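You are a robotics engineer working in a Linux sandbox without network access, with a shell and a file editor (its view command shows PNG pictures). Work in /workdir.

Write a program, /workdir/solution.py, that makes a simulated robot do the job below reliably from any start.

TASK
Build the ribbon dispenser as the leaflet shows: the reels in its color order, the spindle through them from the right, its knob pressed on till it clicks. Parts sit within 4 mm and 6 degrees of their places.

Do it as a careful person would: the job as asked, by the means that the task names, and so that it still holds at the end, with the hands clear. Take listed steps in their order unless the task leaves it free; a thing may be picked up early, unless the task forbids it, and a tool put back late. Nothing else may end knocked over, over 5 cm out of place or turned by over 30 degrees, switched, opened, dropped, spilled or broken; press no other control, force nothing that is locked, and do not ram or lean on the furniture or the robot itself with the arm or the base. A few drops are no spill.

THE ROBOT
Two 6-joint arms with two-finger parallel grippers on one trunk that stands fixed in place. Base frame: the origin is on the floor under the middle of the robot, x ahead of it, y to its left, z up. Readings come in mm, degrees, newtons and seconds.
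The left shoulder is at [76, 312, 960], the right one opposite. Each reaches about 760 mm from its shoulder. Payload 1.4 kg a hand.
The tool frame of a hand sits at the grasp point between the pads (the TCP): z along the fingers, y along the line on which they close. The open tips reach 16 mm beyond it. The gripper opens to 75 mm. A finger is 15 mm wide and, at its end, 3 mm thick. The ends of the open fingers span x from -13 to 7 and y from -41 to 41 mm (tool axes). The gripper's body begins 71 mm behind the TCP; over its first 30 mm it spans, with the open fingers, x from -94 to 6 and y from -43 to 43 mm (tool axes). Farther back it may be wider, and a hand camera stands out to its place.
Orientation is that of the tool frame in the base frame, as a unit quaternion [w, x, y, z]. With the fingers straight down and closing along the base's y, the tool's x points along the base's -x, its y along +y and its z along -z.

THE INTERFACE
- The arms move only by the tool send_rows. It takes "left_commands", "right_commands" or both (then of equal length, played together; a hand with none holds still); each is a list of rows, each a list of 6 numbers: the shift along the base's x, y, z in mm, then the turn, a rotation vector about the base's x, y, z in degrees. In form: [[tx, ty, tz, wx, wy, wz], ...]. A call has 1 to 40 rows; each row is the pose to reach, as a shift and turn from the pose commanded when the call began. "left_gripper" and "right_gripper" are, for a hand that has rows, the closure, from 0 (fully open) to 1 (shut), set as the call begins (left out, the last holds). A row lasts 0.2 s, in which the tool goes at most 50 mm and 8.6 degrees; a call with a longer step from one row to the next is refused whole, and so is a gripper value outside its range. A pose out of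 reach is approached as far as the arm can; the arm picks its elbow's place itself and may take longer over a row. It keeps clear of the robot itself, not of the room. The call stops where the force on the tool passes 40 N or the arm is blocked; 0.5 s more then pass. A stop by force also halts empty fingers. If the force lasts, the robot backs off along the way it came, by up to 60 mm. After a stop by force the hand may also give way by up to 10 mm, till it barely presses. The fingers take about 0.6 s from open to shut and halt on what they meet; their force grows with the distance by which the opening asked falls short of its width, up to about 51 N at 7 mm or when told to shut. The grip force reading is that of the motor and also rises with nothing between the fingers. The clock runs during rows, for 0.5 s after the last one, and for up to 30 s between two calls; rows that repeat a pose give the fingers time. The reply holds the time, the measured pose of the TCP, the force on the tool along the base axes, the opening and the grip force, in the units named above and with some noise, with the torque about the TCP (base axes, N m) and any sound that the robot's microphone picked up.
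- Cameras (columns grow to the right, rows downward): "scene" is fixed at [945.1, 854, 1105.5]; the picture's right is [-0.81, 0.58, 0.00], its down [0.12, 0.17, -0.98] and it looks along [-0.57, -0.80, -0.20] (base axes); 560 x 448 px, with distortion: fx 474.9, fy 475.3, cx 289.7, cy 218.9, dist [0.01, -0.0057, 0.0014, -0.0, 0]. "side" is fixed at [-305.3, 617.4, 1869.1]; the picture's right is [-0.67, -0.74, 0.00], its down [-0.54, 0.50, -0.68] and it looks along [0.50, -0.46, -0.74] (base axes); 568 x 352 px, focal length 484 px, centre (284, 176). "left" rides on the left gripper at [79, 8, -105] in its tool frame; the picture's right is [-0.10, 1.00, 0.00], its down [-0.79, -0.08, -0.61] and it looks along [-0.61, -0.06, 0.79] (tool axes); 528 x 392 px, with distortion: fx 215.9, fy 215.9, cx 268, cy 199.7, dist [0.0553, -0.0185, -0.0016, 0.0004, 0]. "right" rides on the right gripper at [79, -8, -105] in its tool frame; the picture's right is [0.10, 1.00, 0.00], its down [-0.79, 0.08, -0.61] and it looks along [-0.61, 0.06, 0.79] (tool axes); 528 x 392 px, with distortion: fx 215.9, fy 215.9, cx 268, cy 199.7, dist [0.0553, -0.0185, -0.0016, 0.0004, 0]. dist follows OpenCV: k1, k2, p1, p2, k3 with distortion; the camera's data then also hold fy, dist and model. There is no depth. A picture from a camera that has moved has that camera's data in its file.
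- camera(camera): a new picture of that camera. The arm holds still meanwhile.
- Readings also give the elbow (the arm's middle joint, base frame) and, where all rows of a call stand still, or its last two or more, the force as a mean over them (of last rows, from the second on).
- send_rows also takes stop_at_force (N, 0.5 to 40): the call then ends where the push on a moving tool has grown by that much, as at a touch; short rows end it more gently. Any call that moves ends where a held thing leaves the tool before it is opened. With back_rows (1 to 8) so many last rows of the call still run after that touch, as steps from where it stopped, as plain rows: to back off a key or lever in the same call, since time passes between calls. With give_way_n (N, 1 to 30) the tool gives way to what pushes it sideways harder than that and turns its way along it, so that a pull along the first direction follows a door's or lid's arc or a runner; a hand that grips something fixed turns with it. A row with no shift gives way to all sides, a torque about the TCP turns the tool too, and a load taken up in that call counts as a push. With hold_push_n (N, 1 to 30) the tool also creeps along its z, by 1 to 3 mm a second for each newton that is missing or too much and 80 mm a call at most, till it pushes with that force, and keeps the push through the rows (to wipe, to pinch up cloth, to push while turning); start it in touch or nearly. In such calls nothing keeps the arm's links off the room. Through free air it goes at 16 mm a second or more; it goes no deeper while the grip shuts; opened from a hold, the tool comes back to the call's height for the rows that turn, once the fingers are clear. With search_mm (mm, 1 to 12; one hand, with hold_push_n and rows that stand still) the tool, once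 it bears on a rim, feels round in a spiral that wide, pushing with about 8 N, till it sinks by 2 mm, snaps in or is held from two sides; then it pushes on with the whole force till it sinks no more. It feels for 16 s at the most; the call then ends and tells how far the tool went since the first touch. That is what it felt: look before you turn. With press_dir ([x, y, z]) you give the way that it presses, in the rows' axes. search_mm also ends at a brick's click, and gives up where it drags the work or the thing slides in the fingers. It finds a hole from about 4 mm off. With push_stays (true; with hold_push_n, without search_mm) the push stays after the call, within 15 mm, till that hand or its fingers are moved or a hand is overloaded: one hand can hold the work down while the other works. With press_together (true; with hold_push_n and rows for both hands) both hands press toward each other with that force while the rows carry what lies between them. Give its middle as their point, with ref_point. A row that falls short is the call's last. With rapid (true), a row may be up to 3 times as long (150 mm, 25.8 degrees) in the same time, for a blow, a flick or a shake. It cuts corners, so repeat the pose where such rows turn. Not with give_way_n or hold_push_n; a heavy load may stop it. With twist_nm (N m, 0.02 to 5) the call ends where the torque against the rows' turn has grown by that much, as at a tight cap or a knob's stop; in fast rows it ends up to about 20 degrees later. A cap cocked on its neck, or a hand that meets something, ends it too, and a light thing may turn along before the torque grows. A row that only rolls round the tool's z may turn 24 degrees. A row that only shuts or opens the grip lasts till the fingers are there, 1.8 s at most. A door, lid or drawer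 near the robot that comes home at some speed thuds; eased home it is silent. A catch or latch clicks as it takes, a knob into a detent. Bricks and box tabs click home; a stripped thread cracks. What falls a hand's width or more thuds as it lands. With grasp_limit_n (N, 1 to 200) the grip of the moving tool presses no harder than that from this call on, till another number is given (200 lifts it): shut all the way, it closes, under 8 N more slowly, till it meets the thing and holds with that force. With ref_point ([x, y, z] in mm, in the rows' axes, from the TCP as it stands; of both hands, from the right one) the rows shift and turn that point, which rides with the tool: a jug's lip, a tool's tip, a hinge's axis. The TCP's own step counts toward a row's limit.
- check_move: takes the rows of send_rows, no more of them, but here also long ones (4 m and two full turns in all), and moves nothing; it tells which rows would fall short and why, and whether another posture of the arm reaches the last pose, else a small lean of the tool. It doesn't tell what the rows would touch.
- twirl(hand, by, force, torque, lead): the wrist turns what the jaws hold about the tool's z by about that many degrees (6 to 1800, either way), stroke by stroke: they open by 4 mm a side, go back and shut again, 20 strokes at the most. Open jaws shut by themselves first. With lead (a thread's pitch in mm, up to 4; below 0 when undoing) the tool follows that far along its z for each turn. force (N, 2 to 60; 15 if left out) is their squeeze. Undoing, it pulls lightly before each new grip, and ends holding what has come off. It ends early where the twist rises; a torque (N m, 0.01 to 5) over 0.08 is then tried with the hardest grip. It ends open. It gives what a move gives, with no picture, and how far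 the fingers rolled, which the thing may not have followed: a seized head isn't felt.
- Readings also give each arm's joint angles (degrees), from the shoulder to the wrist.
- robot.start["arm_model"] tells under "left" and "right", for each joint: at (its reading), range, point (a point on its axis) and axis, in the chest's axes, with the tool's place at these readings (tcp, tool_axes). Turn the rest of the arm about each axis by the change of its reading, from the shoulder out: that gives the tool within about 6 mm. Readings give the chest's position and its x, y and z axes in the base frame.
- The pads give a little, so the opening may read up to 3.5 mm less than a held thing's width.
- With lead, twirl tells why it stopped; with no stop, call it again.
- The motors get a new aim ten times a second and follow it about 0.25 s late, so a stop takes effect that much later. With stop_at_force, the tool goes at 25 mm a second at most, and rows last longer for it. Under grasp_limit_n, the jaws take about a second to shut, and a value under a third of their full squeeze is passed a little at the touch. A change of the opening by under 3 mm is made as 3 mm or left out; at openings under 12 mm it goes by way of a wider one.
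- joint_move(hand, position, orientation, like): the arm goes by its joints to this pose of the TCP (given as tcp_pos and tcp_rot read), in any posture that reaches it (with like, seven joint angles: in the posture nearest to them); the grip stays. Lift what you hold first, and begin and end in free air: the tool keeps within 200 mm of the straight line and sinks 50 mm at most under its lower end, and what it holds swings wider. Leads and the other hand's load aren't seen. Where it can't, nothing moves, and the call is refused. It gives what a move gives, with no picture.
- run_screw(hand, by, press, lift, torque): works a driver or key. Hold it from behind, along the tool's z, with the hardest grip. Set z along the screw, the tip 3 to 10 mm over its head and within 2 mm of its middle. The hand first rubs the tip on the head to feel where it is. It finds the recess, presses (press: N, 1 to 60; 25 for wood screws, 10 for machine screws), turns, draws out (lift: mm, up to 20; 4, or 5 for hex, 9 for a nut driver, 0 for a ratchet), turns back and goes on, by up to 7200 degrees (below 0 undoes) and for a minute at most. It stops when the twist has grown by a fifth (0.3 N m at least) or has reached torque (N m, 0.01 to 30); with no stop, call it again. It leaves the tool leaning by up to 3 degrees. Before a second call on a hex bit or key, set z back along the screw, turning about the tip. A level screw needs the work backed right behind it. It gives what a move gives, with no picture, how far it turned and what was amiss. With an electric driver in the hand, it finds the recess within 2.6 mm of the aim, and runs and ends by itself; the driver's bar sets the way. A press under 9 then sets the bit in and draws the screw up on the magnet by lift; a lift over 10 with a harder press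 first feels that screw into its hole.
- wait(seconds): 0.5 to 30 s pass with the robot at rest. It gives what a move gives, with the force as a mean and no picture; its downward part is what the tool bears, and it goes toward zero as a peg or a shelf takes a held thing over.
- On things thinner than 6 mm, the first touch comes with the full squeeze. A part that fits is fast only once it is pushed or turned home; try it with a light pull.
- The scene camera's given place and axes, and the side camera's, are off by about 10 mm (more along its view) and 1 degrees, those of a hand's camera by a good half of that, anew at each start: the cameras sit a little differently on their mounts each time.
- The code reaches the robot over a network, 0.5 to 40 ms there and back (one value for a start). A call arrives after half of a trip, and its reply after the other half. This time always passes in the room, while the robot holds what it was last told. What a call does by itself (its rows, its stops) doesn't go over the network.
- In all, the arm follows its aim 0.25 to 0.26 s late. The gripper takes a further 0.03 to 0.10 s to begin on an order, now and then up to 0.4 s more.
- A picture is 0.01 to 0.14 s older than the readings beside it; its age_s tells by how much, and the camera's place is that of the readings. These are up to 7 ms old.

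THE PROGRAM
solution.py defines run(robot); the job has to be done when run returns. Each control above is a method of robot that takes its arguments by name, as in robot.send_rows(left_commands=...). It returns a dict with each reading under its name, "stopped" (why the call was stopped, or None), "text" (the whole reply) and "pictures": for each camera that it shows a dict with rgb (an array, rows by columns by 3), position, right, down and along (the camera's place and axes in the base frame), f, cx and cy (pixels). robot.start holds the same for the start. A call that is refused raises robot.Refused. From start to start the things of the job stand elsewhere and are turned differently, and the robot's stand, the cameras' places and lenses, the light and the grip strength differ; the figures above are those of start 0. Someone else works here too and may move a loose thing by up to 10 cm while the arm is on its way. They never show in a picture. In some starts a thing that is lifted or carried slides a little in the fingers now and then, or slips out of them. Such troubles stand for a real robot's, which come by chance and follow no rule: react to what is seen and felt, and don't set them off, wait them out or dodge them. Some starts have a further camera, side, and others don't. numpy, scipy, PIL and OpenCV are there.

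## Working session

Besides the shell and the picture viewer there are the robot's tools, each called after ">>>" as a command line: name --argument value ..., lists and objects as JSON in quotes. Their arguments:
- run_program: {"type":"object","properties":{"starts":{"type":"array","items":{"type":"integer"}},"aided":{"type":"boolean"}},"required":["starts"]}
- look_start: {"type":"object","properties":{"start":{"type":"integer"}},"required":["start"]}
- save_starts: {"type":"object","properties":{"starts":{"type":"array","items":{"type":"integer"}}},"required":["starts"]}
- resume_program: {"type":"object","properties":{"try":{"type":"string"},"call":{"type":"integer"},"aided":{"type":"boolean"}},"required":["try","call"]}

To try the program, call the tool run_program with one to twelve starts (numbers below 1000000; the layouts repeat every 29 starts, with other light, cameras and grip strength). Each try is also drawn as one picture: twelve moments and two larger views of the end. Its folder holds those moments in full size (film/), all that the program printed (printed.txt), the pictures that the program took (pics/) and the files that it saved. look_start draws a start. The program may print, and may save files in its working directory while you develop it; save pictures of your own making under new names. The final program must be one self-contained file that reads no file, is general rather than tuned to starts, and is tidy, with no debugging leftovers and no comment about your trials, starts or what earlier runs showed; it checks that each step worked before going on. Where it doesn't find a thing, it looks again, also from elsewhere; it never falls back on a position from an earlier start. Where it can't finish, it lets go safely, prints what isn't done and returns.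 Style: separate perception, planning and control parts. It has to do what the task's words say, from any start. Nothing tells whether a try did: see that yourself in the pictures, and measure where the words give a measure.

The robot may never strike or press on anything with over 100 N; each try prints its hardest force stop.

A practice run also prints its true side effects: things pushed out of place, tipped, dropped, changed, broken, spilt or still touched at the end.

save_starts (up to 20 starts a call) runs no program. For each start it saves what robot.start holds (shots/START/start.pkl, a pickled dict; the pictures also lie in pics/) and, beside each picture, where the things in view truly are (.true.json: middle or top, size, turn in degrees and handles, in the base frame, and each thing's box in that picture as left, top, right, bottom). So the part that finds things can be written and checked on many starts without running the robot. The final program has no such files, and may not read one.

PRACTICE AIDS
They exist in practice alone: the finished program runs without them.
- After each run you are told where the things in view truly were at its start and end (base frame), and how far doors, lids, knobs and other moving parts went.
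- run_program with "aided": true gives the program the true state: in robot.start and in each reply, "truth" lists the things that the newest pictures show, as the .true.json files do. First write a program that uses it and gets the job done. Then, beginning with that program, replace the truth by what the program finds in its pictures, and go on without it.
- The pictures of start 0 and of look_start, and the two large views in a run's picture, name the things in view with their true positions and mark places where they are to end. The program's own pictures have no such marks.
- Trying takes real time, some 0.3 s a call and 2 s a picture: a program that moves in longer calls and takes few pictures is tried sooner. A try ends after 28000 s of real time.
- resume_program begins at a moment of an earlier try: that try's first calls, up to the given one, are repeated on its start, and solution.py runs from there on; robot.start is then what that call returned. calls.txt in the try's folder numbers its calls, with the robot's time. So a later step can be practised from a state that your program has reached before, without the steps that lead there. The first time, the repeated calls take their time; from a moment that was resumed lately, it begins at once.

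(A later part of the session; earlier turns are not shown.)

```bash
cd /workdir; ls; ls src dev; wc -l src/*.py; cat src/a_geometry.py src/b_kinematics.py src/c_shapes.py
```

```text
dev
pics
runs
shots
solution.py
src
start0
view
dev:
__pycache__
c1.py
c2.py
c3.py
c4.py
cal.pkl
cal2.py
cam.py
col.py
crop.py
dbg.py
dims.py
e1.py
e2.py
e3.py
e4.py
e5.py
exp_fine.py
f1.py
f2.py
f3.py
f4.py
f5.py
g1.py
g2.py
grid.py
h1.py
k0.py
k1.py
kin.py
leaf.py
lib.py
m1.py
m2.py
m3.py
mont.py
plan.py
plot.py
rig0.py
s1.py
srch.py
t1.py
tab.py
tab2.py
tru.py
v1.py
views.pkl

src:
a_geometry.py
b_kinematics.py
c_shapes.py
c_tkit.py
d_picture.py
e_fitting.py
f_calibration.py
g_search.py
h_planning.py
i_transfer.py
m_control.py
  102 src/a_geometry.py
   76 src/b_kinematics.py
  139 src/c_shapes.py
  149 src/c_tkit.py
  225 src/d_picture.py
   76 src/e_fitting.py
  121 src/f_calibration.py
  188 src/g_search.py
  145 src/h_planning.py
  206 src/i_transfer.py
  184 src/m_control.py
 1611 total
import itertools
from collections import namedtuple

import cv2
import numpy as np
from scipy.ndimage import gaussian_filter
from scipy.spatial import ConvexHull
from scipy.spatial.transform import Rotation

# ======================================================================================
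# Geometry: poses are 4 x 4 matrices or stacks of them, lengths are mm and angles degrees.
# ======================================================================================

EX, EY, EZ = np.eye(3)


def unit(v):
    v = np.asarray(v, float)
    return v / np.maximum(np.linalg.norm(v, axis=-1, keepdims=True), 1e-12)


def norm(v):
    return np.linalg.norm(v, axis=-1)


def rot(vector):
    """Rotation matrices of rotation vectors."""
    vector = np.asarray(vector, float)
    return Rotation.from_rotvec(np.radians(vector).reshape(-1, 3)).as_matrix().reshape(vector.shape + (3,))


def rotvec(T):
    return np.degrees(Rotation.from_matrix(T[..., :3, :3].reshape(-1, 3, 3)).as_rotvec()).reshape(T.shape[:-2] + (3,))


def pose(p=(0, 0, 0), R=np.eye(3)):
    p = np.asarray(p, float)
    T = np.zeros(np.broadcast_shapes(p.shape[:-1], R.shape[:-2]) + (4, 4))
    T[..., :3, :3], T[..., :3, 3], T[..., 3, 3] = R, p, 1
    return T


def turn(axis, angle):
    """Poses turned about a unit axis through the origin."""
    K, angle = np.cross(np.eye(3), axis), np.radians(angle)
    return pose(R=np.eye(3) + np.multiply.outer(np.sin(angle), K) + np.multiply.outer(1 - np.cos(angle), K @ K))


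def origin(T):
    return T[..., :3, 3]


def inverse(T):
    R = np.swapaxes(T[..., :3, :3], -1, -2)
    return pose(-(R @ T[..., :3, 3:])[..., 0], R)


def apply(T, points):
    """Points carried by one pose, or by each of a stack."""
    moved = np.asarray(points, float) @ np.swapaxes(T[..., :3, :3], -1, -2)
    return moved + (origin(T) if T.ndim == 2 else origin(T)[..., None, :])


def shifted(T, shift):
    return pose(origin(T) + shift, T[..., :3, :3])


def nudged(T, step):
    """The pose shifted by the step's first half and turned about its own origin by the second."""
    step = np.asarray(step, float)
    return pose(origin(T) + step[..., :3], rot(step[..., 3:]) @ T[..., :3, :3])


def difference(A, B):
    """The step that takes pose B to pose A."""
    return np.concatenate([origin(A) - origin(B), rotvec(A[..., :3, :3] @ np.swapaxes(B[..., :3, :3], -1, -2))], -1)


def angle_between(a, b):
    return np.degrees(np.arccos(np.clip((unit(a) * unit(b)).sum(-1), -1, 1)))


def turn_onto(a, b):
    """The smallest rotation that takes direction a to direction b."""
    axis = np.cross(unit(a), unit(b))
    if norm(axis) < 1e-9:
        axis = np.cross(a, EX if abs(unit(a)[0]) < 0.9 else EY)
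    return rot(unit(axis) * angle_between(a, b))


def frame(z, y):
    """Axes with the given z and a y as near as possible to the given one."""
    x = unit(np.cross(y, z))
    z = np.broadcast_to(unit(z), x.shape)
    return np.stack([x, np.cross(z, x), z], -1)


def twist(point, axis, at):
    """How a pose whose origin is at a place shifts and turns for one degree about an axis through a point."""
    return np.concatenate([np.radians(np.cross(axis, at - point)), axis + 0 * at], -1)


# ======================================================================================
# The arms' nominal kinematics, in the robot's base frame. side is 1 for left, -1 for right.
# ======================================================================================

SIDES = {"left": 1, "right": -1}
JOINT_RANGE = np.array([[-148, -88, 2, -88, 2, -118], [173, 118, 175, 88, 178, 118]], float)
UPPER_ARM, FOREARM, WRIST = 264.0, np.array([245.0, 0, 60]), 74.0
WRIST_TO_TOOL = pose([-44, 0, -166.3], np.diag([-1.0, 1, -1]))
LINK_MASSES = ((1.4, (0, 0, 132)), (1.0, (122, 0, 50)), (0.45, (0, 0, -55)), (0.4, (0, 0, -10)), (0.7, (-5, 0, -70)))


def joint_axes(side):
    return np.array([-side * EZ, EY, EY, EY, side * EX, side * EZ])


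def chain(side, q):
    """The frames of the six joints and, last, of the tool."""
    offsets = ((60, 300 * side, 960), (20, 0, 0), (0, 0, UPPER_ARM), FOREARM, (0, 0, -WRIST), (0, 0, 0))
    angles = np.asarray(q, float) - [0, 0, 90, 90, 90, 0]
    frames = [np.eye(4)]
    for k, axis in enumerate(joint_axes(side)):
        frames.append(frames[-1] @ shifted(turn(axis, angles[..., k]), offsets[k]))
    return np.stack(frames[1:] + [frames[-1] @ WRIST_TO_TOOL], -3)


def joint_lines(side, frames):
    """A point on each joint's axis, and its direction."""
    return origin(frames[..., :6, :, :]), (frames[..., :6, :3, :3] @ joint_axes(side)[:, :, None])[..., 0]


def joints_for(side, tool):
    """The joint angles for tool poses, and by how many degrees they stay within the arm's range and reach."""
    wrist = tool @ inverse(WRIST_TO_TOOL)
    place = origin(wrist) - [60, 300 * side, 960]
    swing = np.degrees(np.arctan2(place[..., 1], place[..., 0]))
    R = turn(EZ, -swing) @ wrist
    pitch = np.arctan2(R[..., 0, 2], R[..., 2, 2])
    lean = -np.degrees(np.arcsin(np.clip(R[..., 1, 2], -1, 1)))
    R = turn(EX, -lean) @ turn(EY, -np.degrees(pitch)) @ R
    roll = np.degrees(np.arctan2(R[..., 1, 0], R[..., 0, 0]))
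    out, up = norm(place[..., :2]) - 20 + WRIST * np.sin(pitch), place[..., 2] + WRIST * np.cos(pitch)
    forearm = norm(FOREARM)
    cosine = (out ** 2 + up ** 2 - UPPER_ARM ** 2 - forearm ** 2) / (2 * UPPER_ARM * forearm)
    bend = np.arccos(np.clip(cosine, -1, 1))
    shoulder = np.degrees(np.arctan2(out, up) - np.arctan2(forearm * np.sin(bend), UPPER_ARM + forearm * np.cos(bend)))
    elbow = np.degrees(bend + np.arctan2(FOREARM[2], FOREARM[0]))
    q = np.stack([-side * swing, shoulder, elbow, np.degrees(pitch) + 180 - shoulder - elbow, 90 + side * lean, side * roll], -1)
    return q, joint_room(q) - 100 * np.maximum(abs(cosine) - 1, 0)


def joint_room(q):
    """Degrees to the nearest end of a joint's range; a nearly straight elbow counts as one."""
    return np.minimum(np.minimum(q - JOINT_RANGE[0], JOINT_RANGE[1] - q).min(-1), (q[..., 2] - 26) / 2)


def weight_torques(side, q):
    """What the arm's own weight puts on each joint, in N m."""
    frames = chain(side, q)
    points, axes = joint_lines(side, frames)
    torques = np.zeros(np.shape(q))
    for link, (mass, middle) in enumerate(LINK_MASSES, 1):
        lever = apply(frames[..., link, :, :], [middle]) - points
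        torques += (np.cross(lever, [0, 0, -9.81e-3 * mass]) * axes).sum(-1) * (np.arange(6) <= link)
    return torques


def read_joints(name, reply):
    """The joint angles of a reply, sharpened by its reading of the tool's pose."""
    q = np.delete(np.array(reply[name + "_joint angles"], float), 2)
    frames = chain(SIDES[name], q)
    read = pose(reply[name + "_tcp_pos"], Rotation.from_quat(np.roll(reply[name + "_tcp_rot"], -1)).as_matrix())
    weights = np.repeat([10.0, 20.0], 3)
    J = twist(*joint_lines(SIDES[name], frames), origin(frames[6])).T * weights[:, None]
    return q + np.linalg.solve(J.T @ J + 625 * np.eye(6), J.T @ (weights * difference(read, frames[6])))


# ======================================================================================
# Shapes: things are unions of convex pieces. They serve for seeing and for keeping clear.
# ======================================================================================

COLOURS = ("mat", "grey", "dull", "wood", "brown", "red", "yellow", "blue", "pink", "green")


def box(x, y, z):
    return np.array([(a, b, c) for a in x for b in y for c in z], float)


def circle(radius, z, count=32):
    a = np.arange(count) * 2 * np.pi / count
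    return np.c_[radius * np.cos(a), radius * np.sin(a), np.full(count, float(z))]


def lathe(*rings, count=32):
    """The corners of a piece that is round about z, from pairs of radius and z."""
    return np.vstack([circle(radius, z, count) for radius, z in rings])


def rectangle(x, y, z):
    return box(x, y, [z])[[0, 1, 3, 2]]


def along(start, end, step):
    count = max(1, int(round(norm(end - start) / step)))
    return start + np.outer((np.arange(count) + 0.5) / count, end - start)


class Shape:
    """pieces: (corners, colour) of convex solids. marks: (closed line, outward normal) of holes and rings on their faces.

    paint gives the colours of points of the skin where a piece has more than one.
    """

    EDGE_STEP = 2.5

    def __init__(self, pieces, marks=(), skin_step=6.0, paint=None):
        self.planes, self.bounds, lines, skin = [], [], [], []
        for corners, colour in pieces:
            hull = ConvexHull(corners)
            self.planes.append(np.unique(np.round(hull.equations, 4), axis=0))
            self.bounds.append(np.array([corners.min(0), corners.max(0)]))
            lines += self._edges(hull)
            skin += [(point, normal, colour) for point, normal in self._skin(hull, skin_step)]
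        for line, normal in marks:
            lines += [(a, b, normal, normal, False) for a, b in zip(line, np.roll(line, -1, 0))]
        self.pieces = [corners for corners, _ in pieces]
        self.corners = np.vstack(self.pieces)
        self.low, self.high = self.corners.min(0), self.corners.max(0)
        self.middle = (self.low + self.high) / 2
        self.radius = norm(self.corners - self.middle).max()
        samples = [(p, unit(b - a), left, right, smooth, min(norm(b - a), self.EDGE_STEP))
                   for a, b, left, right, smooth in lines for p in along(a, b, self.EDGE_STEP)]
        self.edge, self.tangent, self.left, self.right, self.smooth, self.length = map(np.array, zip(*samples))
        points, normals, colours = map(np.array, zip(*skin))
        outer = self.distance(points + 0.3 * normals) > 0
        self.skin, self.normal, self.colour = points[outer], normals[outer], colours[outer]
        self.colour = np.array([COLOURS.index(colour) for colour in (paint(self.skin) if paint else self.colour)])
        cloud = np.vstack([self.corners, self.edge[~self.smooth], self.skin])
        self.cloud = cloud[np.unique(np.round(cloud / skin_step), axis=0, return_index=True)[1]]

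    @staticmethod
    def _edges(hull):
        normals = hull.equations[:, :3]
        for face, neighbours in enumerate(hull.neighbors):
            for k, other in enumerate(neighbours):
                bend = angle_between(normals[face], normals[other])
                if other > face and bend > 0.5:
                    yield *hull.points[np.delete(hull.simplices[face], k)], normals[face], normals[other], bend < 31

    @staticmethod
    def _skin(hull, step):
        random = np.random.default_rng(0)
        a, b, c = np.moveaxis(hull.points[hull.simplices], 1, 0)
        area = np.cumsum(norm(np.cross(b - a, c - a))) / 2
        faces = np.searchsorted(area, np.arange(0, area[-1], step ** 2))
        share = random.dirichlet([1, 1, 1], len(faces))
        return zip(np.einsum("nk,nkd->nd", share, hull.points[hull.simplices[faces]]), hull.equations[faces, :3])

    def distance(self, points, far=40.0):
        """A lower bound of each point's distance from the shape, up to far; below zero inside it."""
        flat = points.reshape(-1, 3)
        result = np.full(len(flat), far)
        near = np.flatnonzero(np.maximum(self.low - flat, flat - self.high).max(1) < far)
        for planes, (low, high) in zip(self.planes, self.bounds):
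            outside = np.maximum(low - flat[near], flat[near] - high)
            gap = np.where(outside.max(1) > 0, norm(np.maximum(outside, 0)), -far)
            closer = gap < result[near]
            rows = near[closer]
            gap = np.maximum(gap[closer], (flat[rows] @ planes[:, :3].T + planes[:, 3]).max(1))
            result[rows] = np.minimum(result[rows], gap)
        return result.reshape(points.shape[:-1])

    def hides(self, eye, points, margin):
        """Which points lie in or behind the shape, grown by a margin, as seen from the eye."""
        hidden = np.zeros(len(points), bool)
        sight = points - eye
        middle = self.middle - eye
        nearest = np.clip(sight @ middle / (sight ** 2).sum(1), 0, 1)
        rows = np.flatnonzero(norm(sight * nearest[:, None] - middle) < self.radius + 2 * abs(margin))
        for planes in self.planes if len(rows) else ():
            rate = sight[rows] @ planes[:, :3].T
            cut = (margin - planes[:, :3] @ eye - planes[:, 3]) / np.where(abs(rate) < 1e-9, 1e-9, rate)
            enter, leave = np.where(rate < -1e-9, cut, 0).max(1), np.where(rate < -1e-9, 1, cut).min(1)
            hidden[rows] |= np.maximum(enter, 0) < np.minimum(leave, 1)
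        return hidden

    def outline(self, eye):
        """Which of the edge points show as lines from the eye."""
        sight = unit(eye - self.edge)
        left, right = (sight * self.left).sum(1), (sight * self.right).sum(1)
        shown = np.flatnonzero(np.where(self.smooth, left * right < 0, np.maximum(left, right) > 0.03))
        return shown[~self.hides(eye, self.edge[shown], -0.25)]


def mirrored(corners):
    return corners * [1, -1, 1]


def finger_section(z, back, front, thickness):
    return box([back, front], [0, thickness], [z])


FINGER_SECTIONS = [finger_section(*s) for s in ((16, -4, 6, 3), (-10, -28, 6.5, 7), (-38, -54, 7, 18), (-55, -90, 7.5, 25), (-68, -90, 7.5, 25))]
FINGER_PIECES = [np.vstack(FINGER_SECTIONS[k:k + 2]) for k in range(4)]
FINGERS = {1: Shape([(piece, "grey") for piece in FINGER_PIECES], skin_step=8),
           -1: Shape([(mirrored(piece), "grey") for piece in FINGER_PIECES], skin_step=8)}
PALM = Shape([(box([-94, 8], [-45, 45], [-92, -62]), "grey"), (lathe((36, -92), (36, -150), count=12) - 44 * EX, "grey")], skin_step=16)
CAMERA_HOUSING = Shape([(box([-10, 70], [-14, 14], [-125, -95]), "grey"), (box([62, 104], [-28, 28], [-135, -90]), "grey")], skin_step=14)
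WRIST_LINK = Shape([(apply(turn(EX, 90), lathe((32, -36), (32, 36), count=8)), "grey"),
                    (box([-36, 36], [-32, 32], [-104, -30]), "grey")], skin_step=24)
FOREARM_LINK = Shape([(np.vstack([box([0], [-35, 35], [-30, 85]), box([245], [-30, 30], [32, 88])]), "grey")], skin_step=30)


def hand_shapes(tool, opening, camera=True):
    fingers = [(FINGERS[s], tool @ pose(np.multiply.outer(opening, s * EY / 2))) for s in (1, -1)]
    return fingers + [(PALM, tool)] + [(CAMERA_HOUSING, tool)] * camera
```

```bash
cd /workdir; cat src/c_tkit.py src/d_picture.py
```

```text
# ======================================================================================
# The kit, as the leaflet shows it. Round parts have z along their axis; the others have
# the axes that they end up with. Seats are given in the frame of the dispenser's base.
# ======================================================================================

SLOT_Y, PLATE_TOP, AXLE_HEIGHT, RAIL_HEIGHT, POCKET_PITCH = 82.0, 21.0, 53.0, 99.0, 28.0
HEAD_Y, KNOB_Y = -99.0, 99.0
REELS_FROM_LEFT = ("red", "yellow", "blue", "pink", "green")
ACROSS = turn(EX, -90)


def reel_shape(colour):
    def paint(points):
        radius = norm(points[:, :2])
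        return np.where((abs(points[:, 2]) < 9) | (abs(radius - 19) < 5), colour, "grey")

    rings = [(circle(radius, 11 * s), s * EZ) for s in (1, -1) for radius in (8, 14, 24)]
    return Shape([(lathe((28, -11), (28, 11), count=48), colour)], rings, paint=paint)


BASE = Shape([(box([-40, 40], [-105, 105], [0, PLATE_TOP]), "wood"), (box([-32, 32], [-71.5, 71.5], [PLATE_TOP, 41.5]), "wood")],
             [(rectangle([-15.5, 15.5], [y - 6, y + 6], PLATE_TOP), EZ) for y in (SLOT_Y, -SLOT_Y)], skin_step=10)
POST = Shape([(np.vstack([box([-25.5, 25.5], [-6, 6], [-32, 22.5]), box([-17, 17], [-6, 6], [40])]), "wood"),
              (box([-15, 15], [-5.5, 5.5], [-48, -32]), "wood"), (lathe((4, 40), (4, 48), (2.5, 52), count=16), "wood")],
             [(apply(ACROSS, circle(4.5, 6, 16)), EY), (apply(ACROSS, circle(5, -6, 16)), -EY)])
RAIL = Shape([(box([-15, 15], [-100, 100], [-6, 6]), "wood")],
             [(circle(4.5, 6 * s, 16) + y * EY, s * EZ) for s in (1, -1) for y in (SLOT_Y, -SLOT_Y)])
KNOB = Shape([(lathe((12, -10), (12, 8), (10, 10)), "brown")], skin_step=4)
SPINDLE = Shape([(lathe((10, -10), (12, -8), (12, 10)), "brown"), (lathe((4, 10), (4, 193), (2.5, 198.5), count=16), "grey")], skin_step=4)


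def blocks(corners, places, colour="wood"):
    return Shape([(corners + [x, y, 0], colour) for x, y in places], skin_step=20)


# What is fixed to the board: the holders of the posts, and the rests of the spindle and of the rail.
FIXTURES = [blocks(box([-22, 22], [-12, 12], [0, 15.5]), [(90, 200), (90, 280)]),
            blocks(box([-13, 13], [-6, 6], [0, 14]), [(-105.5, 40), (-105.5, -60)]),
            blocks(box([-22, 22], [-5, 5], [0, 8]), [(110, -240), (110, -340)])]
TABLE_TOP = -9.0

# The room in which the leaflet stands, leaning back behind the mat.
LEAFLET = Shape([(np.vstack([box([198, 420], [-275, 275], [TABLE_TOP]), box([290, 420], [-275, 275], [270])]), "grey")], skin_step=200)

# A grasp is a pose of the tool in the part's frame. flat tells whether the pads lie on flat faces.
Grasp = namedtuple("Grasp", "tool width flat cost")


def pinches(centres, closing, first, angles, depths, width, flat):
    """Grasps that close along one axis and come from several angles round it.

    centres are pairs of a point and its cost; depths are pairs of how far the fingertips pass that point and its cost.
    """
    grasps = []
    for (centre, far), angle, (depth, shallow), sign in itertools.product(centres, angles, depths, (1, -1)):
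        axes = frame(apply(turn(closing, angle), first), sign * closing)
        grasps.append(Grasp(pose(centre - axes @ [0, 0, 16 - depth], axes), width, flat, far + shallow))
    return grasps


class Kind:
    """What one sort of part is like.

    symmetries: its turns that change nothing. rests: the poses in which it lies or stands on a level top.
    way_in: the direction, in the base's frame, in which it goes home; entry: how far short of home it can first be caught;
    tips: its points that have to find their way; aim: by how many mm and degrees they may miss.
    """

    def __init__(self, shape, colour, symmetries, rests, grasps=(), squeeze=200, way_in=-EZ, entry=0, lead=25, tips=(), aim=None):
        self.shape, self.colour, self.symmetries, self.squeeze = shape, COLOURS.index(colour), symmetries, squeeze
        self.rests = np.array([shifted(T, -EZ * apply(T, shape.corners)[:, 2].min()) for T in rests])
        self.grasps, self.way_in, self.entry, self.lead = list(grasps), way_in, entry, lead
        self.tips, self.aim = np.array(tips, float), aim
        self.round = len(symmetries) > 4

    def nearest(self, T, other):
        """Of the poses that look like T, the one turned least from the other."""
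        if self.round:
            axes = np.array([T[:3, :3] @ flip[:3, 2] for flip in self.symmetries])
            axis = axes[np.argmax(axes @ other[:3, 2])]
            return pose(origin(T), turn_onto(other[:3, 2], axis) @ other[:3, :3])
        alike = T @ self.symmetries
        return alike[np.argmin(norm(difference(alike, other)[:, 3:]))]


UPRIGHT, ROUND = np.eye(4), turn(EZ, np.arange(0, 360, 15.0))
FULL_CIRCLE = np.arange(-180, 180, 15.0)

BASE_KIND = Kind(BASE, "wood", turn(EZ, np.array([0, 180.0])), [UPRIGHT])
POST_KIND = Kind(
    POST, "wood", UPRIGHT[None], [UPRIGHT, turn(EX, 90), turn(EX, -90)],
    pinches([(18 * EZ, 0)], EY, -EZ, np.arange(-90, 91, 10), [(18, 0)], 12, True)
    + pinches([(5 * EZ, 0.5)], EX, -EZ, FULL_CIRCLE, [(12, 0), (2.5, 1)], 52, True),
    entry=16, tips=[(-13, 0, -48), (13, 0, -48)], aim=((0.8, 0.7, 2), (1.5, 1.5, 2)))
REEL_KINDS = {colour: Kind(
    reel_shape(colour), colour, np.concatenate([ROUND, ROUND @ turn(EX, 180)]), [UPRIGHT, turn(EX, 90)],
    pinches([(0 * EZ, 0.3)], EY, -EZ, (0, 15, 30, 45, 55, 90), [(7, 0)], 56, False)
    + pinches([(21 * EX, 0)], EZ, -EX, [0], [(6, 0)], 22, True)[:1],
    squeeze=22, entry=19, lead=45, tips=[(0, 0, 0)], aim=((2, 0.8, 2.5), (1.5, 20, 1.5))) for colour in REELS_FROM_LEFT}
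SPINDLE_KIND = Kind(
    SPINDLE, "brown", ROUND, [turn(EX, 92.4)],
    pinches([(-2 * EZ, 0)], EY, EZ, np.arange(0, 121, 15), [(8, 0)], 24, False)
    + pinches([(70 * EZ, 1)], EY, EX, (-30, 0, 30), [(5, 0)], 8, False),
    way_in=EY, entry=187, lead=18, tips=[(0, 0, 198.5)], aim=((1.2, 3, 1.2), (0.7, 20, 0.7)))
KNOB_KIND = Kind(
    KNOB, "brown", ROUND, [UPRIGHT, turn(EX, 90), turn(EX, 180)],
    pinches([(0 * EZ, 0)], EY, -EZ, np.arange(0, 181, 15), [(6, 0), (3, 0.6)], 24, False)
    + pinches([(0 * EZ, 0.5)], EZ, EX, [0], [(7, 0)], 20, True),
    way_in=-EY, entry=11, lead=20, tips=[(0, 0, -10)], aim=((0.6, 2, 0.6), (2, 20, 2)))
RAIL_KIND = Kind(
    RAIL, "wood", turn(EZ, np.array([0, 180.0])), [UPRIGHT],
    pinches([(y * EY, (y / 70) ** 2) for y in (0, 30, 60, 85)], EX, -EZ, np.arange(-80, 81, 10), [(4, 0), (1.5, 0.5)], 30, True)
    + pinches([(y * EY, 1 + (y / 70) ** 2) for y in (0, 45)], EZ, EX, FULL_CIRCLE, [(4, 0)], 12, True),
    entry=12, tips=[(0, SLOT_Y, -6), (0, -SLOT_Y, -6)], aim=((0.9, 0.8, 2), (1.5, 2.5, 20)))


class Part:
    """A part of the kit: its seat, where it is over the board if that is known, and which arm holds it how."""

    def __init__(self, name, kind, seat=None):
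        self.name, self.kind, self.shape, self.seat = name, kind, kind.shape, seat
        self.lies, self.seated = None, False
        self.holder = self.in_hand = self.grasp = None

    @property
    def pose(self):
        return self.holder.tool() @ self.in_hand if self.holder else self.lies


class Kit:
    """The base, and the other parts in the leaflet's order."""

    def __init__(self):
        self.base = Part("base", BASE_KIND)
        self.posts = [Part(f"{name} post", POST_KIND, pose([0, SIDES[name] * SLOT_Y, AXLE_HEIGHT])) for name in ("right", "left")]
        self.reels = [Part(f"{colour} reel", REEL_KINDS[colour], shifted(ACROSS, [0, (2 - k) * POCKET_PITCH, AXLE_HEIGHT]))
                      for k, colour in enumerate(REELS_FROM_LEFT)]
        self.spindle = Part("spindle", SPINDLE_KIND, shifted(ACROSS, [0, HEAD_Y, AXLE_HEIGHT]))
        self.knob = Part("knob", KNOB_KIND, shifted(ACROSS, [0, KNOB_Y, AXLE_HEIGHT]))
        self.rail = Part("top rail", RAIL_KIND, pose(RAIL_HEIGHT * EZ))
        self.parts = self.posts + self.reels + [self.spindle, self.knob, self.rail]

    def home(self, part):
        return self.base.lies @ part.seat

    def things(self, *without):
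        """The shapes and poses of all that is known to be there, but for some parts."""
        parts = [part for part in [self.base] + self.parts if part not in without and part.pose is not None]
        return [(part.shape, part.pose) for part in parts] + [(shape, np.eye(4)) for shape in FIXTURES]
# ======================================================================================
# Perception: pictures, and where their camera stands over the board
#
# The board frame has its origin in the middle of the cutting mat's face, x away from the
# robot, y to its left and z up. The mat's grid gives each picture's true pose in it.
# ======================================================================================

GRID = 20.0
GRID_HALF = np.array([140.0, 400.0])
BOLD_LINE = (2, 0)
MAT_HALF = np.array([154.0, 414.0])
SQUARES = np.arange(-15, 16)

# Logarithms of red and of blue over green, less those of the mat, which takes out the light's and the camera's cast.
HUES = (("mat", 0, 0), ("grey", 0.39, 0.11), ("wood", 0.6, -0.24), ("wood", 0.78, -0.48), ("brown", 0.61, -0.04),
        ("red", 1.3, 0.15), ("red", 1.05, 0.03), ("yellow", 0.55, -0.8), ("yellow", 0.45, -0.62), ("blue", -0.03, 0.56),
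        ("pink", 0.72, 0.3), ("green", -0.16, -0.25), ("green", -0.33, -0.34))
USUAL_MAT = (76, 109, 90)

# How well a thing of one colour (row) explains a pixel of another (column).
AFFINITY = 2 * np.eye(len(COLOURS)) - 1
AFFINITY[:, COLOURS.index("dull")] = 0
for _thing, _pixel, _value in (("wood", "brown", 0.6), ("brown", "wood", 0.3), ("brown", "dull", 0.3), ("grey", "dull", 0.5)):
    AFFINITY[COLOURS.index(_thing), COLOURS.index(_pixel)] = _value


class Picture:
    """An image with its lens, the pose that the robot reads for it and its pose over the board."""

    def __init__(self, data):
        self.rgb = np.asarray(data["rgb"])
        self.height, self.width = self.rgb.shape[:2]
        u, _, v = np.linalg.svd(np.array([data["right"], data["down"], data["along"]], float).T)
        self.read_pose = pose(data["position"], u @ v)
        self.K = np.array([[data["f"], 0, data["cx"]], [0, data.get("fy", data["f"]), data["cy"]], [0, 0, 1]], float)
        self.dist = np.array(data.get("dist", np.zeros(5)), float)
        self.pose = None
        self.located, self.spread = False, None
        self.hands = []
        self.smooth = cv2.GaussianBlur(self.rgb.astype(np.float32), (0, 0), 0.6)
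        smooth = np.log(cv2.GaussianBlur(self.rgb.astype(np.float32), (0, 0), 1.2) + 4)
        over_red, over_blue = smooth[..., 1] - smooth[..., 0], smooth[..., 1] - smooth[..., 2]
        self.mat = (over_red > 0.17) & (over_blue > -0.1) & (over_blue < 0.2 + 0.3 * over_red)
        smooth = np.log(cv2.GaussianBlur(self.rgb.astype(np.float32), (0, 0), 0.8) + 6)
        smooth -= np.median(smooth[self.mat], 0) if self.mat.sum() > 5000 else np.log(USUAL_MAT)
        red, blue, light = smooth[..., 0] - smooth[..., 1], smooth[..., 2] - smooth[..., 1], smooth.mean(2)
        nearest = np.argmin([(red - r) ** 2 + (blue - b) ** 2 + (name == "brown") * (light > 0.25) for name, r, b in HUES], 0)
        self.colours = np.array([COLOURS.index(name) for name, _, _ in HUES], np.uint8)[nearest]
        dull = (self.colours == COLOURS.index("grey")) & (light < 0.1) | (self.colours == COLOURS.index("mat")) & (light < -0.9)
        self.colours[dull] = COLOURS.index("dull")

    def pixels(self, points):
        """Where points given in the camera's own frame fall in the image."""
        z = np.maximum(points[..., 2], 1e-3)
        x, y = points[..., 0] / z, points[..., 1] / z
        k1, k2, p1, p2, k3 = self.dist
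        r = np.minimum(x * x + y * y, 3.0)
        gain = 1 + r * (k1 + r * (k2 + r * k3))
        u = x * gain + 2 * p1 * x * y + p2 * (r + 2 * x * x)
        v = y * gain + p1 * (r + 2 * y * y) + 2 * p2 * x * y
        return np.stack([self.K[0, 0] * u + self.K[0, 2], self.K[1, 1] * v + self.K[1, 2]], -1)

    def project(self, points):
        return self.pixels(apply(inverse(self.pose), points))

    def rays(self, uv):
        """Unit rays through pixels, in the camera's own frame."""
        uv = np.asarray(uv, float)
        if uv.size == 0:
            return np.zeros((0, 3))
        flat = cv2.undistortPointsIter(uv.reshape(-1, 1, 2), self.K, self.dist, None, None, (3, 12, 1e-6))
        return unit(np.concatenate([flat.reshape(uv.shape), np.ones(uv.shape[:-1] + (1,))], -1))

    def on_plane(self, uv, z=0.0):
        d = self.rays(uv) @ self.pose[:3, :3].T
        return self.pose[:3, 3] + d * ((z - self.pose[2, 3]) / np.minimum(d[..., 2], -1e-3))[..., None]

    def inside(self, uv, margin=2):
        u, v = uv[..., 0], uv[..., 1]
        return (u >= margin) & (u <= self.width - 1 - margin) & (v >= margin) & (v <= self.height - 1 - margin)

    def lookup(self, image, uv):
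        u = np.clip(np.rint(uv[..., 0]), 0, self.width - 1).astype(int)
        return image[np.clip(np.rint(uv[..., 1]), 0, self.height - 1).astype(int), u]

    def covered(self, things):
        """Which pixels show one of these things, or nearly so."""
        mask = np.zeros((self.height, self.width), np.uint8)
        for shape, T in things:
            for corners in shape.pieces:
                local = apply(inverse(self.pose) @ T, corners)
                local = local[(local[:, 2] > 10) & (norm(local[:, :2]) < 3 * local[:, 2])]
                if len(local) > 2:
                    cv2.fillConvexPoly(mask, cv2.convexHull(np.rint(self.pixels(local)).astype(np.int32)), 1)
        return cv2.dilate(mask, np.ones((3, 3), np.uint8)) > 0

    def sample(self, image, uv):
        """Bilinear samples of an image at a 2-D array of pixels."""
        uv = np.clip(uv, -1e4, 1e4).astype(np.float32)
        return cv2.remap(image, uv[..., 0], uv[..., 1], cv2.INTER_LINEAR, borderMode=cv2.BORDER_REPLICATE)


class GridLines:
    """The points of a picture that lie on the mat's grid lines, and the camera pose that explains them."""

    def __init__(self, picture):
        self.picture = picture
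        mask = cv2.erode(picture.mat.astype(np.uint8), np.ones((5, 5), np.uint8)) > 0
        mask[:3] = mask[-3:] = mask[:, :3] = mask[:, -3:] = False
        grey = np.log(picture.rgb.astype(np.float32).mean(2) + 12)
        gx, gy, xx, yy, xy = (gaussian_filter(grey, 1.0, order=o) for o in ((0, 1), (1, 0), (0, 2), (2, 0), (1, 1)))
        bend = (xx + yy) / 2 - np.hypot((xx - yy) / 2, xy)
        across = 0.5 * np.arctan2(-2 * gaussian_filter(xy, 1.2), -gaussian_filter(xx - yy, 1.2))
        nx, ny = np.cos(across), np.sin(across)
        offset = -(gx * nx + gy * ny) / np.minimum(bend, -1e-6)
        noise = 1.48 * np.median(np.abs(xy[mask])) if mask.any() else 1.0
        keep = mask & (bend < -3 * noise) & (abs(offset * nx) <= 0.55) & (abs(offset * ny) <= 0.55)
        _, labels, stats, _ = cv2.connectedComponentsWithStats(keep.astype(np.uint8))
        keep &= stats[labels, cv2.CC_STAT_AREA] >= 4
        v, u = np.nonzero(keep)
        uv, normal = np.c_[u + (offset * nx)[keep], v + (offset * ny)[keep]], np.c_[nx[keep], ny[keep]]
        self.strength = -bend[keep]
        self.ray = picture.rays(uv)
        self.beside = picture.rays(uv + normal)
        self.plane = unit(np.cross(self.ray, picture.rays(uv + normal[:, ::-1] * [-1, 1])))

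    def _sorted(self, T, every=1):
        """Points sharp enough to use: index, the coordinate that their line fixes, and mm per pixel."""
        R = T[:3, :3]
        d, e, m = self.ray[::every] @ R.T, self.beside[::every] @ R.T, abs(self.plane[::every] @ R.T)
        axis = (m[:, 0] < m[:, 1]).astype(int)
        rows = np.arange(len(d))
        step = e[rows, axis] / np.minimum(e[:, 2], -1e-3) - d[rows, axis] / np.minimum(d[:, 2], -1e-3)
        coarse = np.maximum(abs(step) * T[2, 3], 0.05)
        use = (d[:, 2] < -0.15) & (m[rows, 1 - axis] < 0.3) & (coarse < 3.5)
        return rows[use] * every, axis[use], coarse[use]

    def refine(self, T, tolerances, every=1):
        """Pulls the pose onto the nearest lines. Gives it with the number and share of points that fit and its spread."""
        index, axis, coarse = self._sorted(T, every)
        if len(index) < 60:
            return T, 0, 0.0, np.full(6, 99.0)
        rows = np.arange(len(index))
        for tolerance in tolerances:
            d = self.ray[index] @ T[:3, :3].T
            reach = d * (T[2, 3] / -np.minimum(d[:, 2], -0.05))[:, None]
            place = (T[:3, 3] + reach)[rows, axis]
            miss = (place - GRID * np.round(place / GRID)) / coarse
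            slope = np.eye(3)[axis]
            slope[:, 2] = -d[rows, axis] / np.minimum(d[:, 2], -0.05)
            J = np.c_[slope, np.radians(np.cross(reach, slope))] / coarse[:, None]
            weight = 1 / (1 + (miss / tolerance) ** 2) ** 2
            H = J.T @ (J * weight[:, None]) + np.eye(6) * 0.01
            T = nudged(T, -np.linalg.solve(H, J.T @ (weight * miss)))
        fits = abs(miss) < 0.8
        return T, int(fits.sum()) * every, float(fits.mean()), 0.35 * np.sqrt(np.diag(np.linalg.inv(H)))

    def lock(self, T, lean):
        """Searches leans and heights round the pose for the one under which the lines come out evenly spaced."""
        index, axis, coarse = self._sorted(T)
        if len(index) < 150:
            return []
        near = np.argsort(coarse)[:max(150, int(0.6 * len(index)))]
        near = near[::max(1, len(near) // 500)]
        index, axis = index[near], axis[near]
        rows = np.arange(len(index))
        heights = T[2, 3] + np.arange(-8 * lean, 8 * lean, 1.5)
        found = []
        for a in np.arange(-lean, lean + 0.1, 1.5):
            for b in np.arange(-lean, lean + 0.1, 1.5):
                R = rot([a, b, 0]) @ T[:3, :3]
                m = self.plane[index] @ R.T
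                R = rot(-EZ * np.degrees(np.angle(np.sum(np.exp(4j * np.arctan2(m[:, 1], m[:, 0]))))) / 4) @ R
                d = self.ray[index] @ R.T
                waves = np.exp(2j * np.pi / GRID * heights[:, None] * (d[rows, axis] / -np.minimum(d[:, 2], -0.05)))
                sums = np.stack([waves[:, axis == k].sum(1) for k in (0, 1)], 1)
                best = np.argmax(abs(sums).sum(1))
                xy = -np.angle(sums[best]) * GRID / (2 * np.pi)
                xy += GRID * np.round((T[:2, 3] - xy) / GRID)
                found.append((abs(sums[best]).sum(), pose([*xy, heights[best]], R)))
        found.sort(key=lambda f: -f[0])
        return [f[1] for f in found[:6]]

    def square_costs(self, T):
        """How ill the mat's rim and bold lines fit if a pose that fits the grid is shifted by SQUARES along x or y."""
        picture = self.picture
        index, axis, coarse = self._sorted(T)
        d = self.ray[index] @ T[:3, :3].T
        place = (T[:3, 3] + d * (T[2, 3] / -d[:, 2])[:, None])[:, :2]
        v, u = np.mgrid[2:picture.height:4, 2:picture.width:4].reshape(2, -1)
        d = picture.rays(np.c_[u, v]) @ T[:3, :3].T
        steep = d[:, 2] < -0.28
        floor = (T[:3, 3] + d[steep] * (T[2, 3] / -d[steep, 2:]))[:, :2]
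        green = floor[cv2.erode(picture.mat.astype(np.uint8), np.ones((5, 5), np.uint8))[v, u][steep] > 0]
        costs = []
        for k in (0, 1):
            mine = (axis == k) & (coarse < 2.2)
            line = np.round(place[mine, k] / GRID).astype(int)
            strength = np.log(self.strength[index][mine])
            strength = strength - (np.median(strength) if len(strength) else 0)
            bold = [strength[line % 5 == r].sum() / ((line % 5 == r).sum() + 30) for r in range(5)]
            costs.append([150 * np.mean(abs(green[:, k] + s * GRID) > MAT_HALF[k] + 2)
                          + 150 * np.mean(abs(place[:, k] + s * GRID) > GRID_HALF[k] + 3)
                          - 15 * bold[(BOLD_LINE[k] - s) % 5] for s in SQUARES])
        return np.array(costs)


def on_nearest_square(T, guess):
    """Of the poses whole squares from T, which fit the grid as well, the one nearest the guess."""
    return shifted(T, GRID * np.round((origin(guess) - origin(T)) / GRID) * [1, 1, 0])


def locate(picture, guess, lean=3.0):
    """Sets the picture's pose over the board from the grid, or to the guess where it shows too little of that."""
    lines = GridLines(picture)
    tight = (1.0, 0.7, 0.6, 0.5, 0.5)
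    T, count, share, spread = lines.refine(guess, (4, 3, 2, 1.5, 1.2) + tight)
    if share < 0.7 and lean:
        tries = [lines.refine(start, (2, 2, 1.5, 1.2) + tight, every=3) for start in lines.lock(guess, lean)]
        if tries:
            T, count, share, spread = lines.refine(max(tries, key=lambda t: t[2])[0], tight)
    picture.located = count >= 250 and share >= 0.6 and max(spread[:3]) < 0.8
    picture.pose = on_nearest_square(T, guess) if picture.located else guess
    picture.spread, picture.grid_fit = spread, (count, share)
    return lines
```

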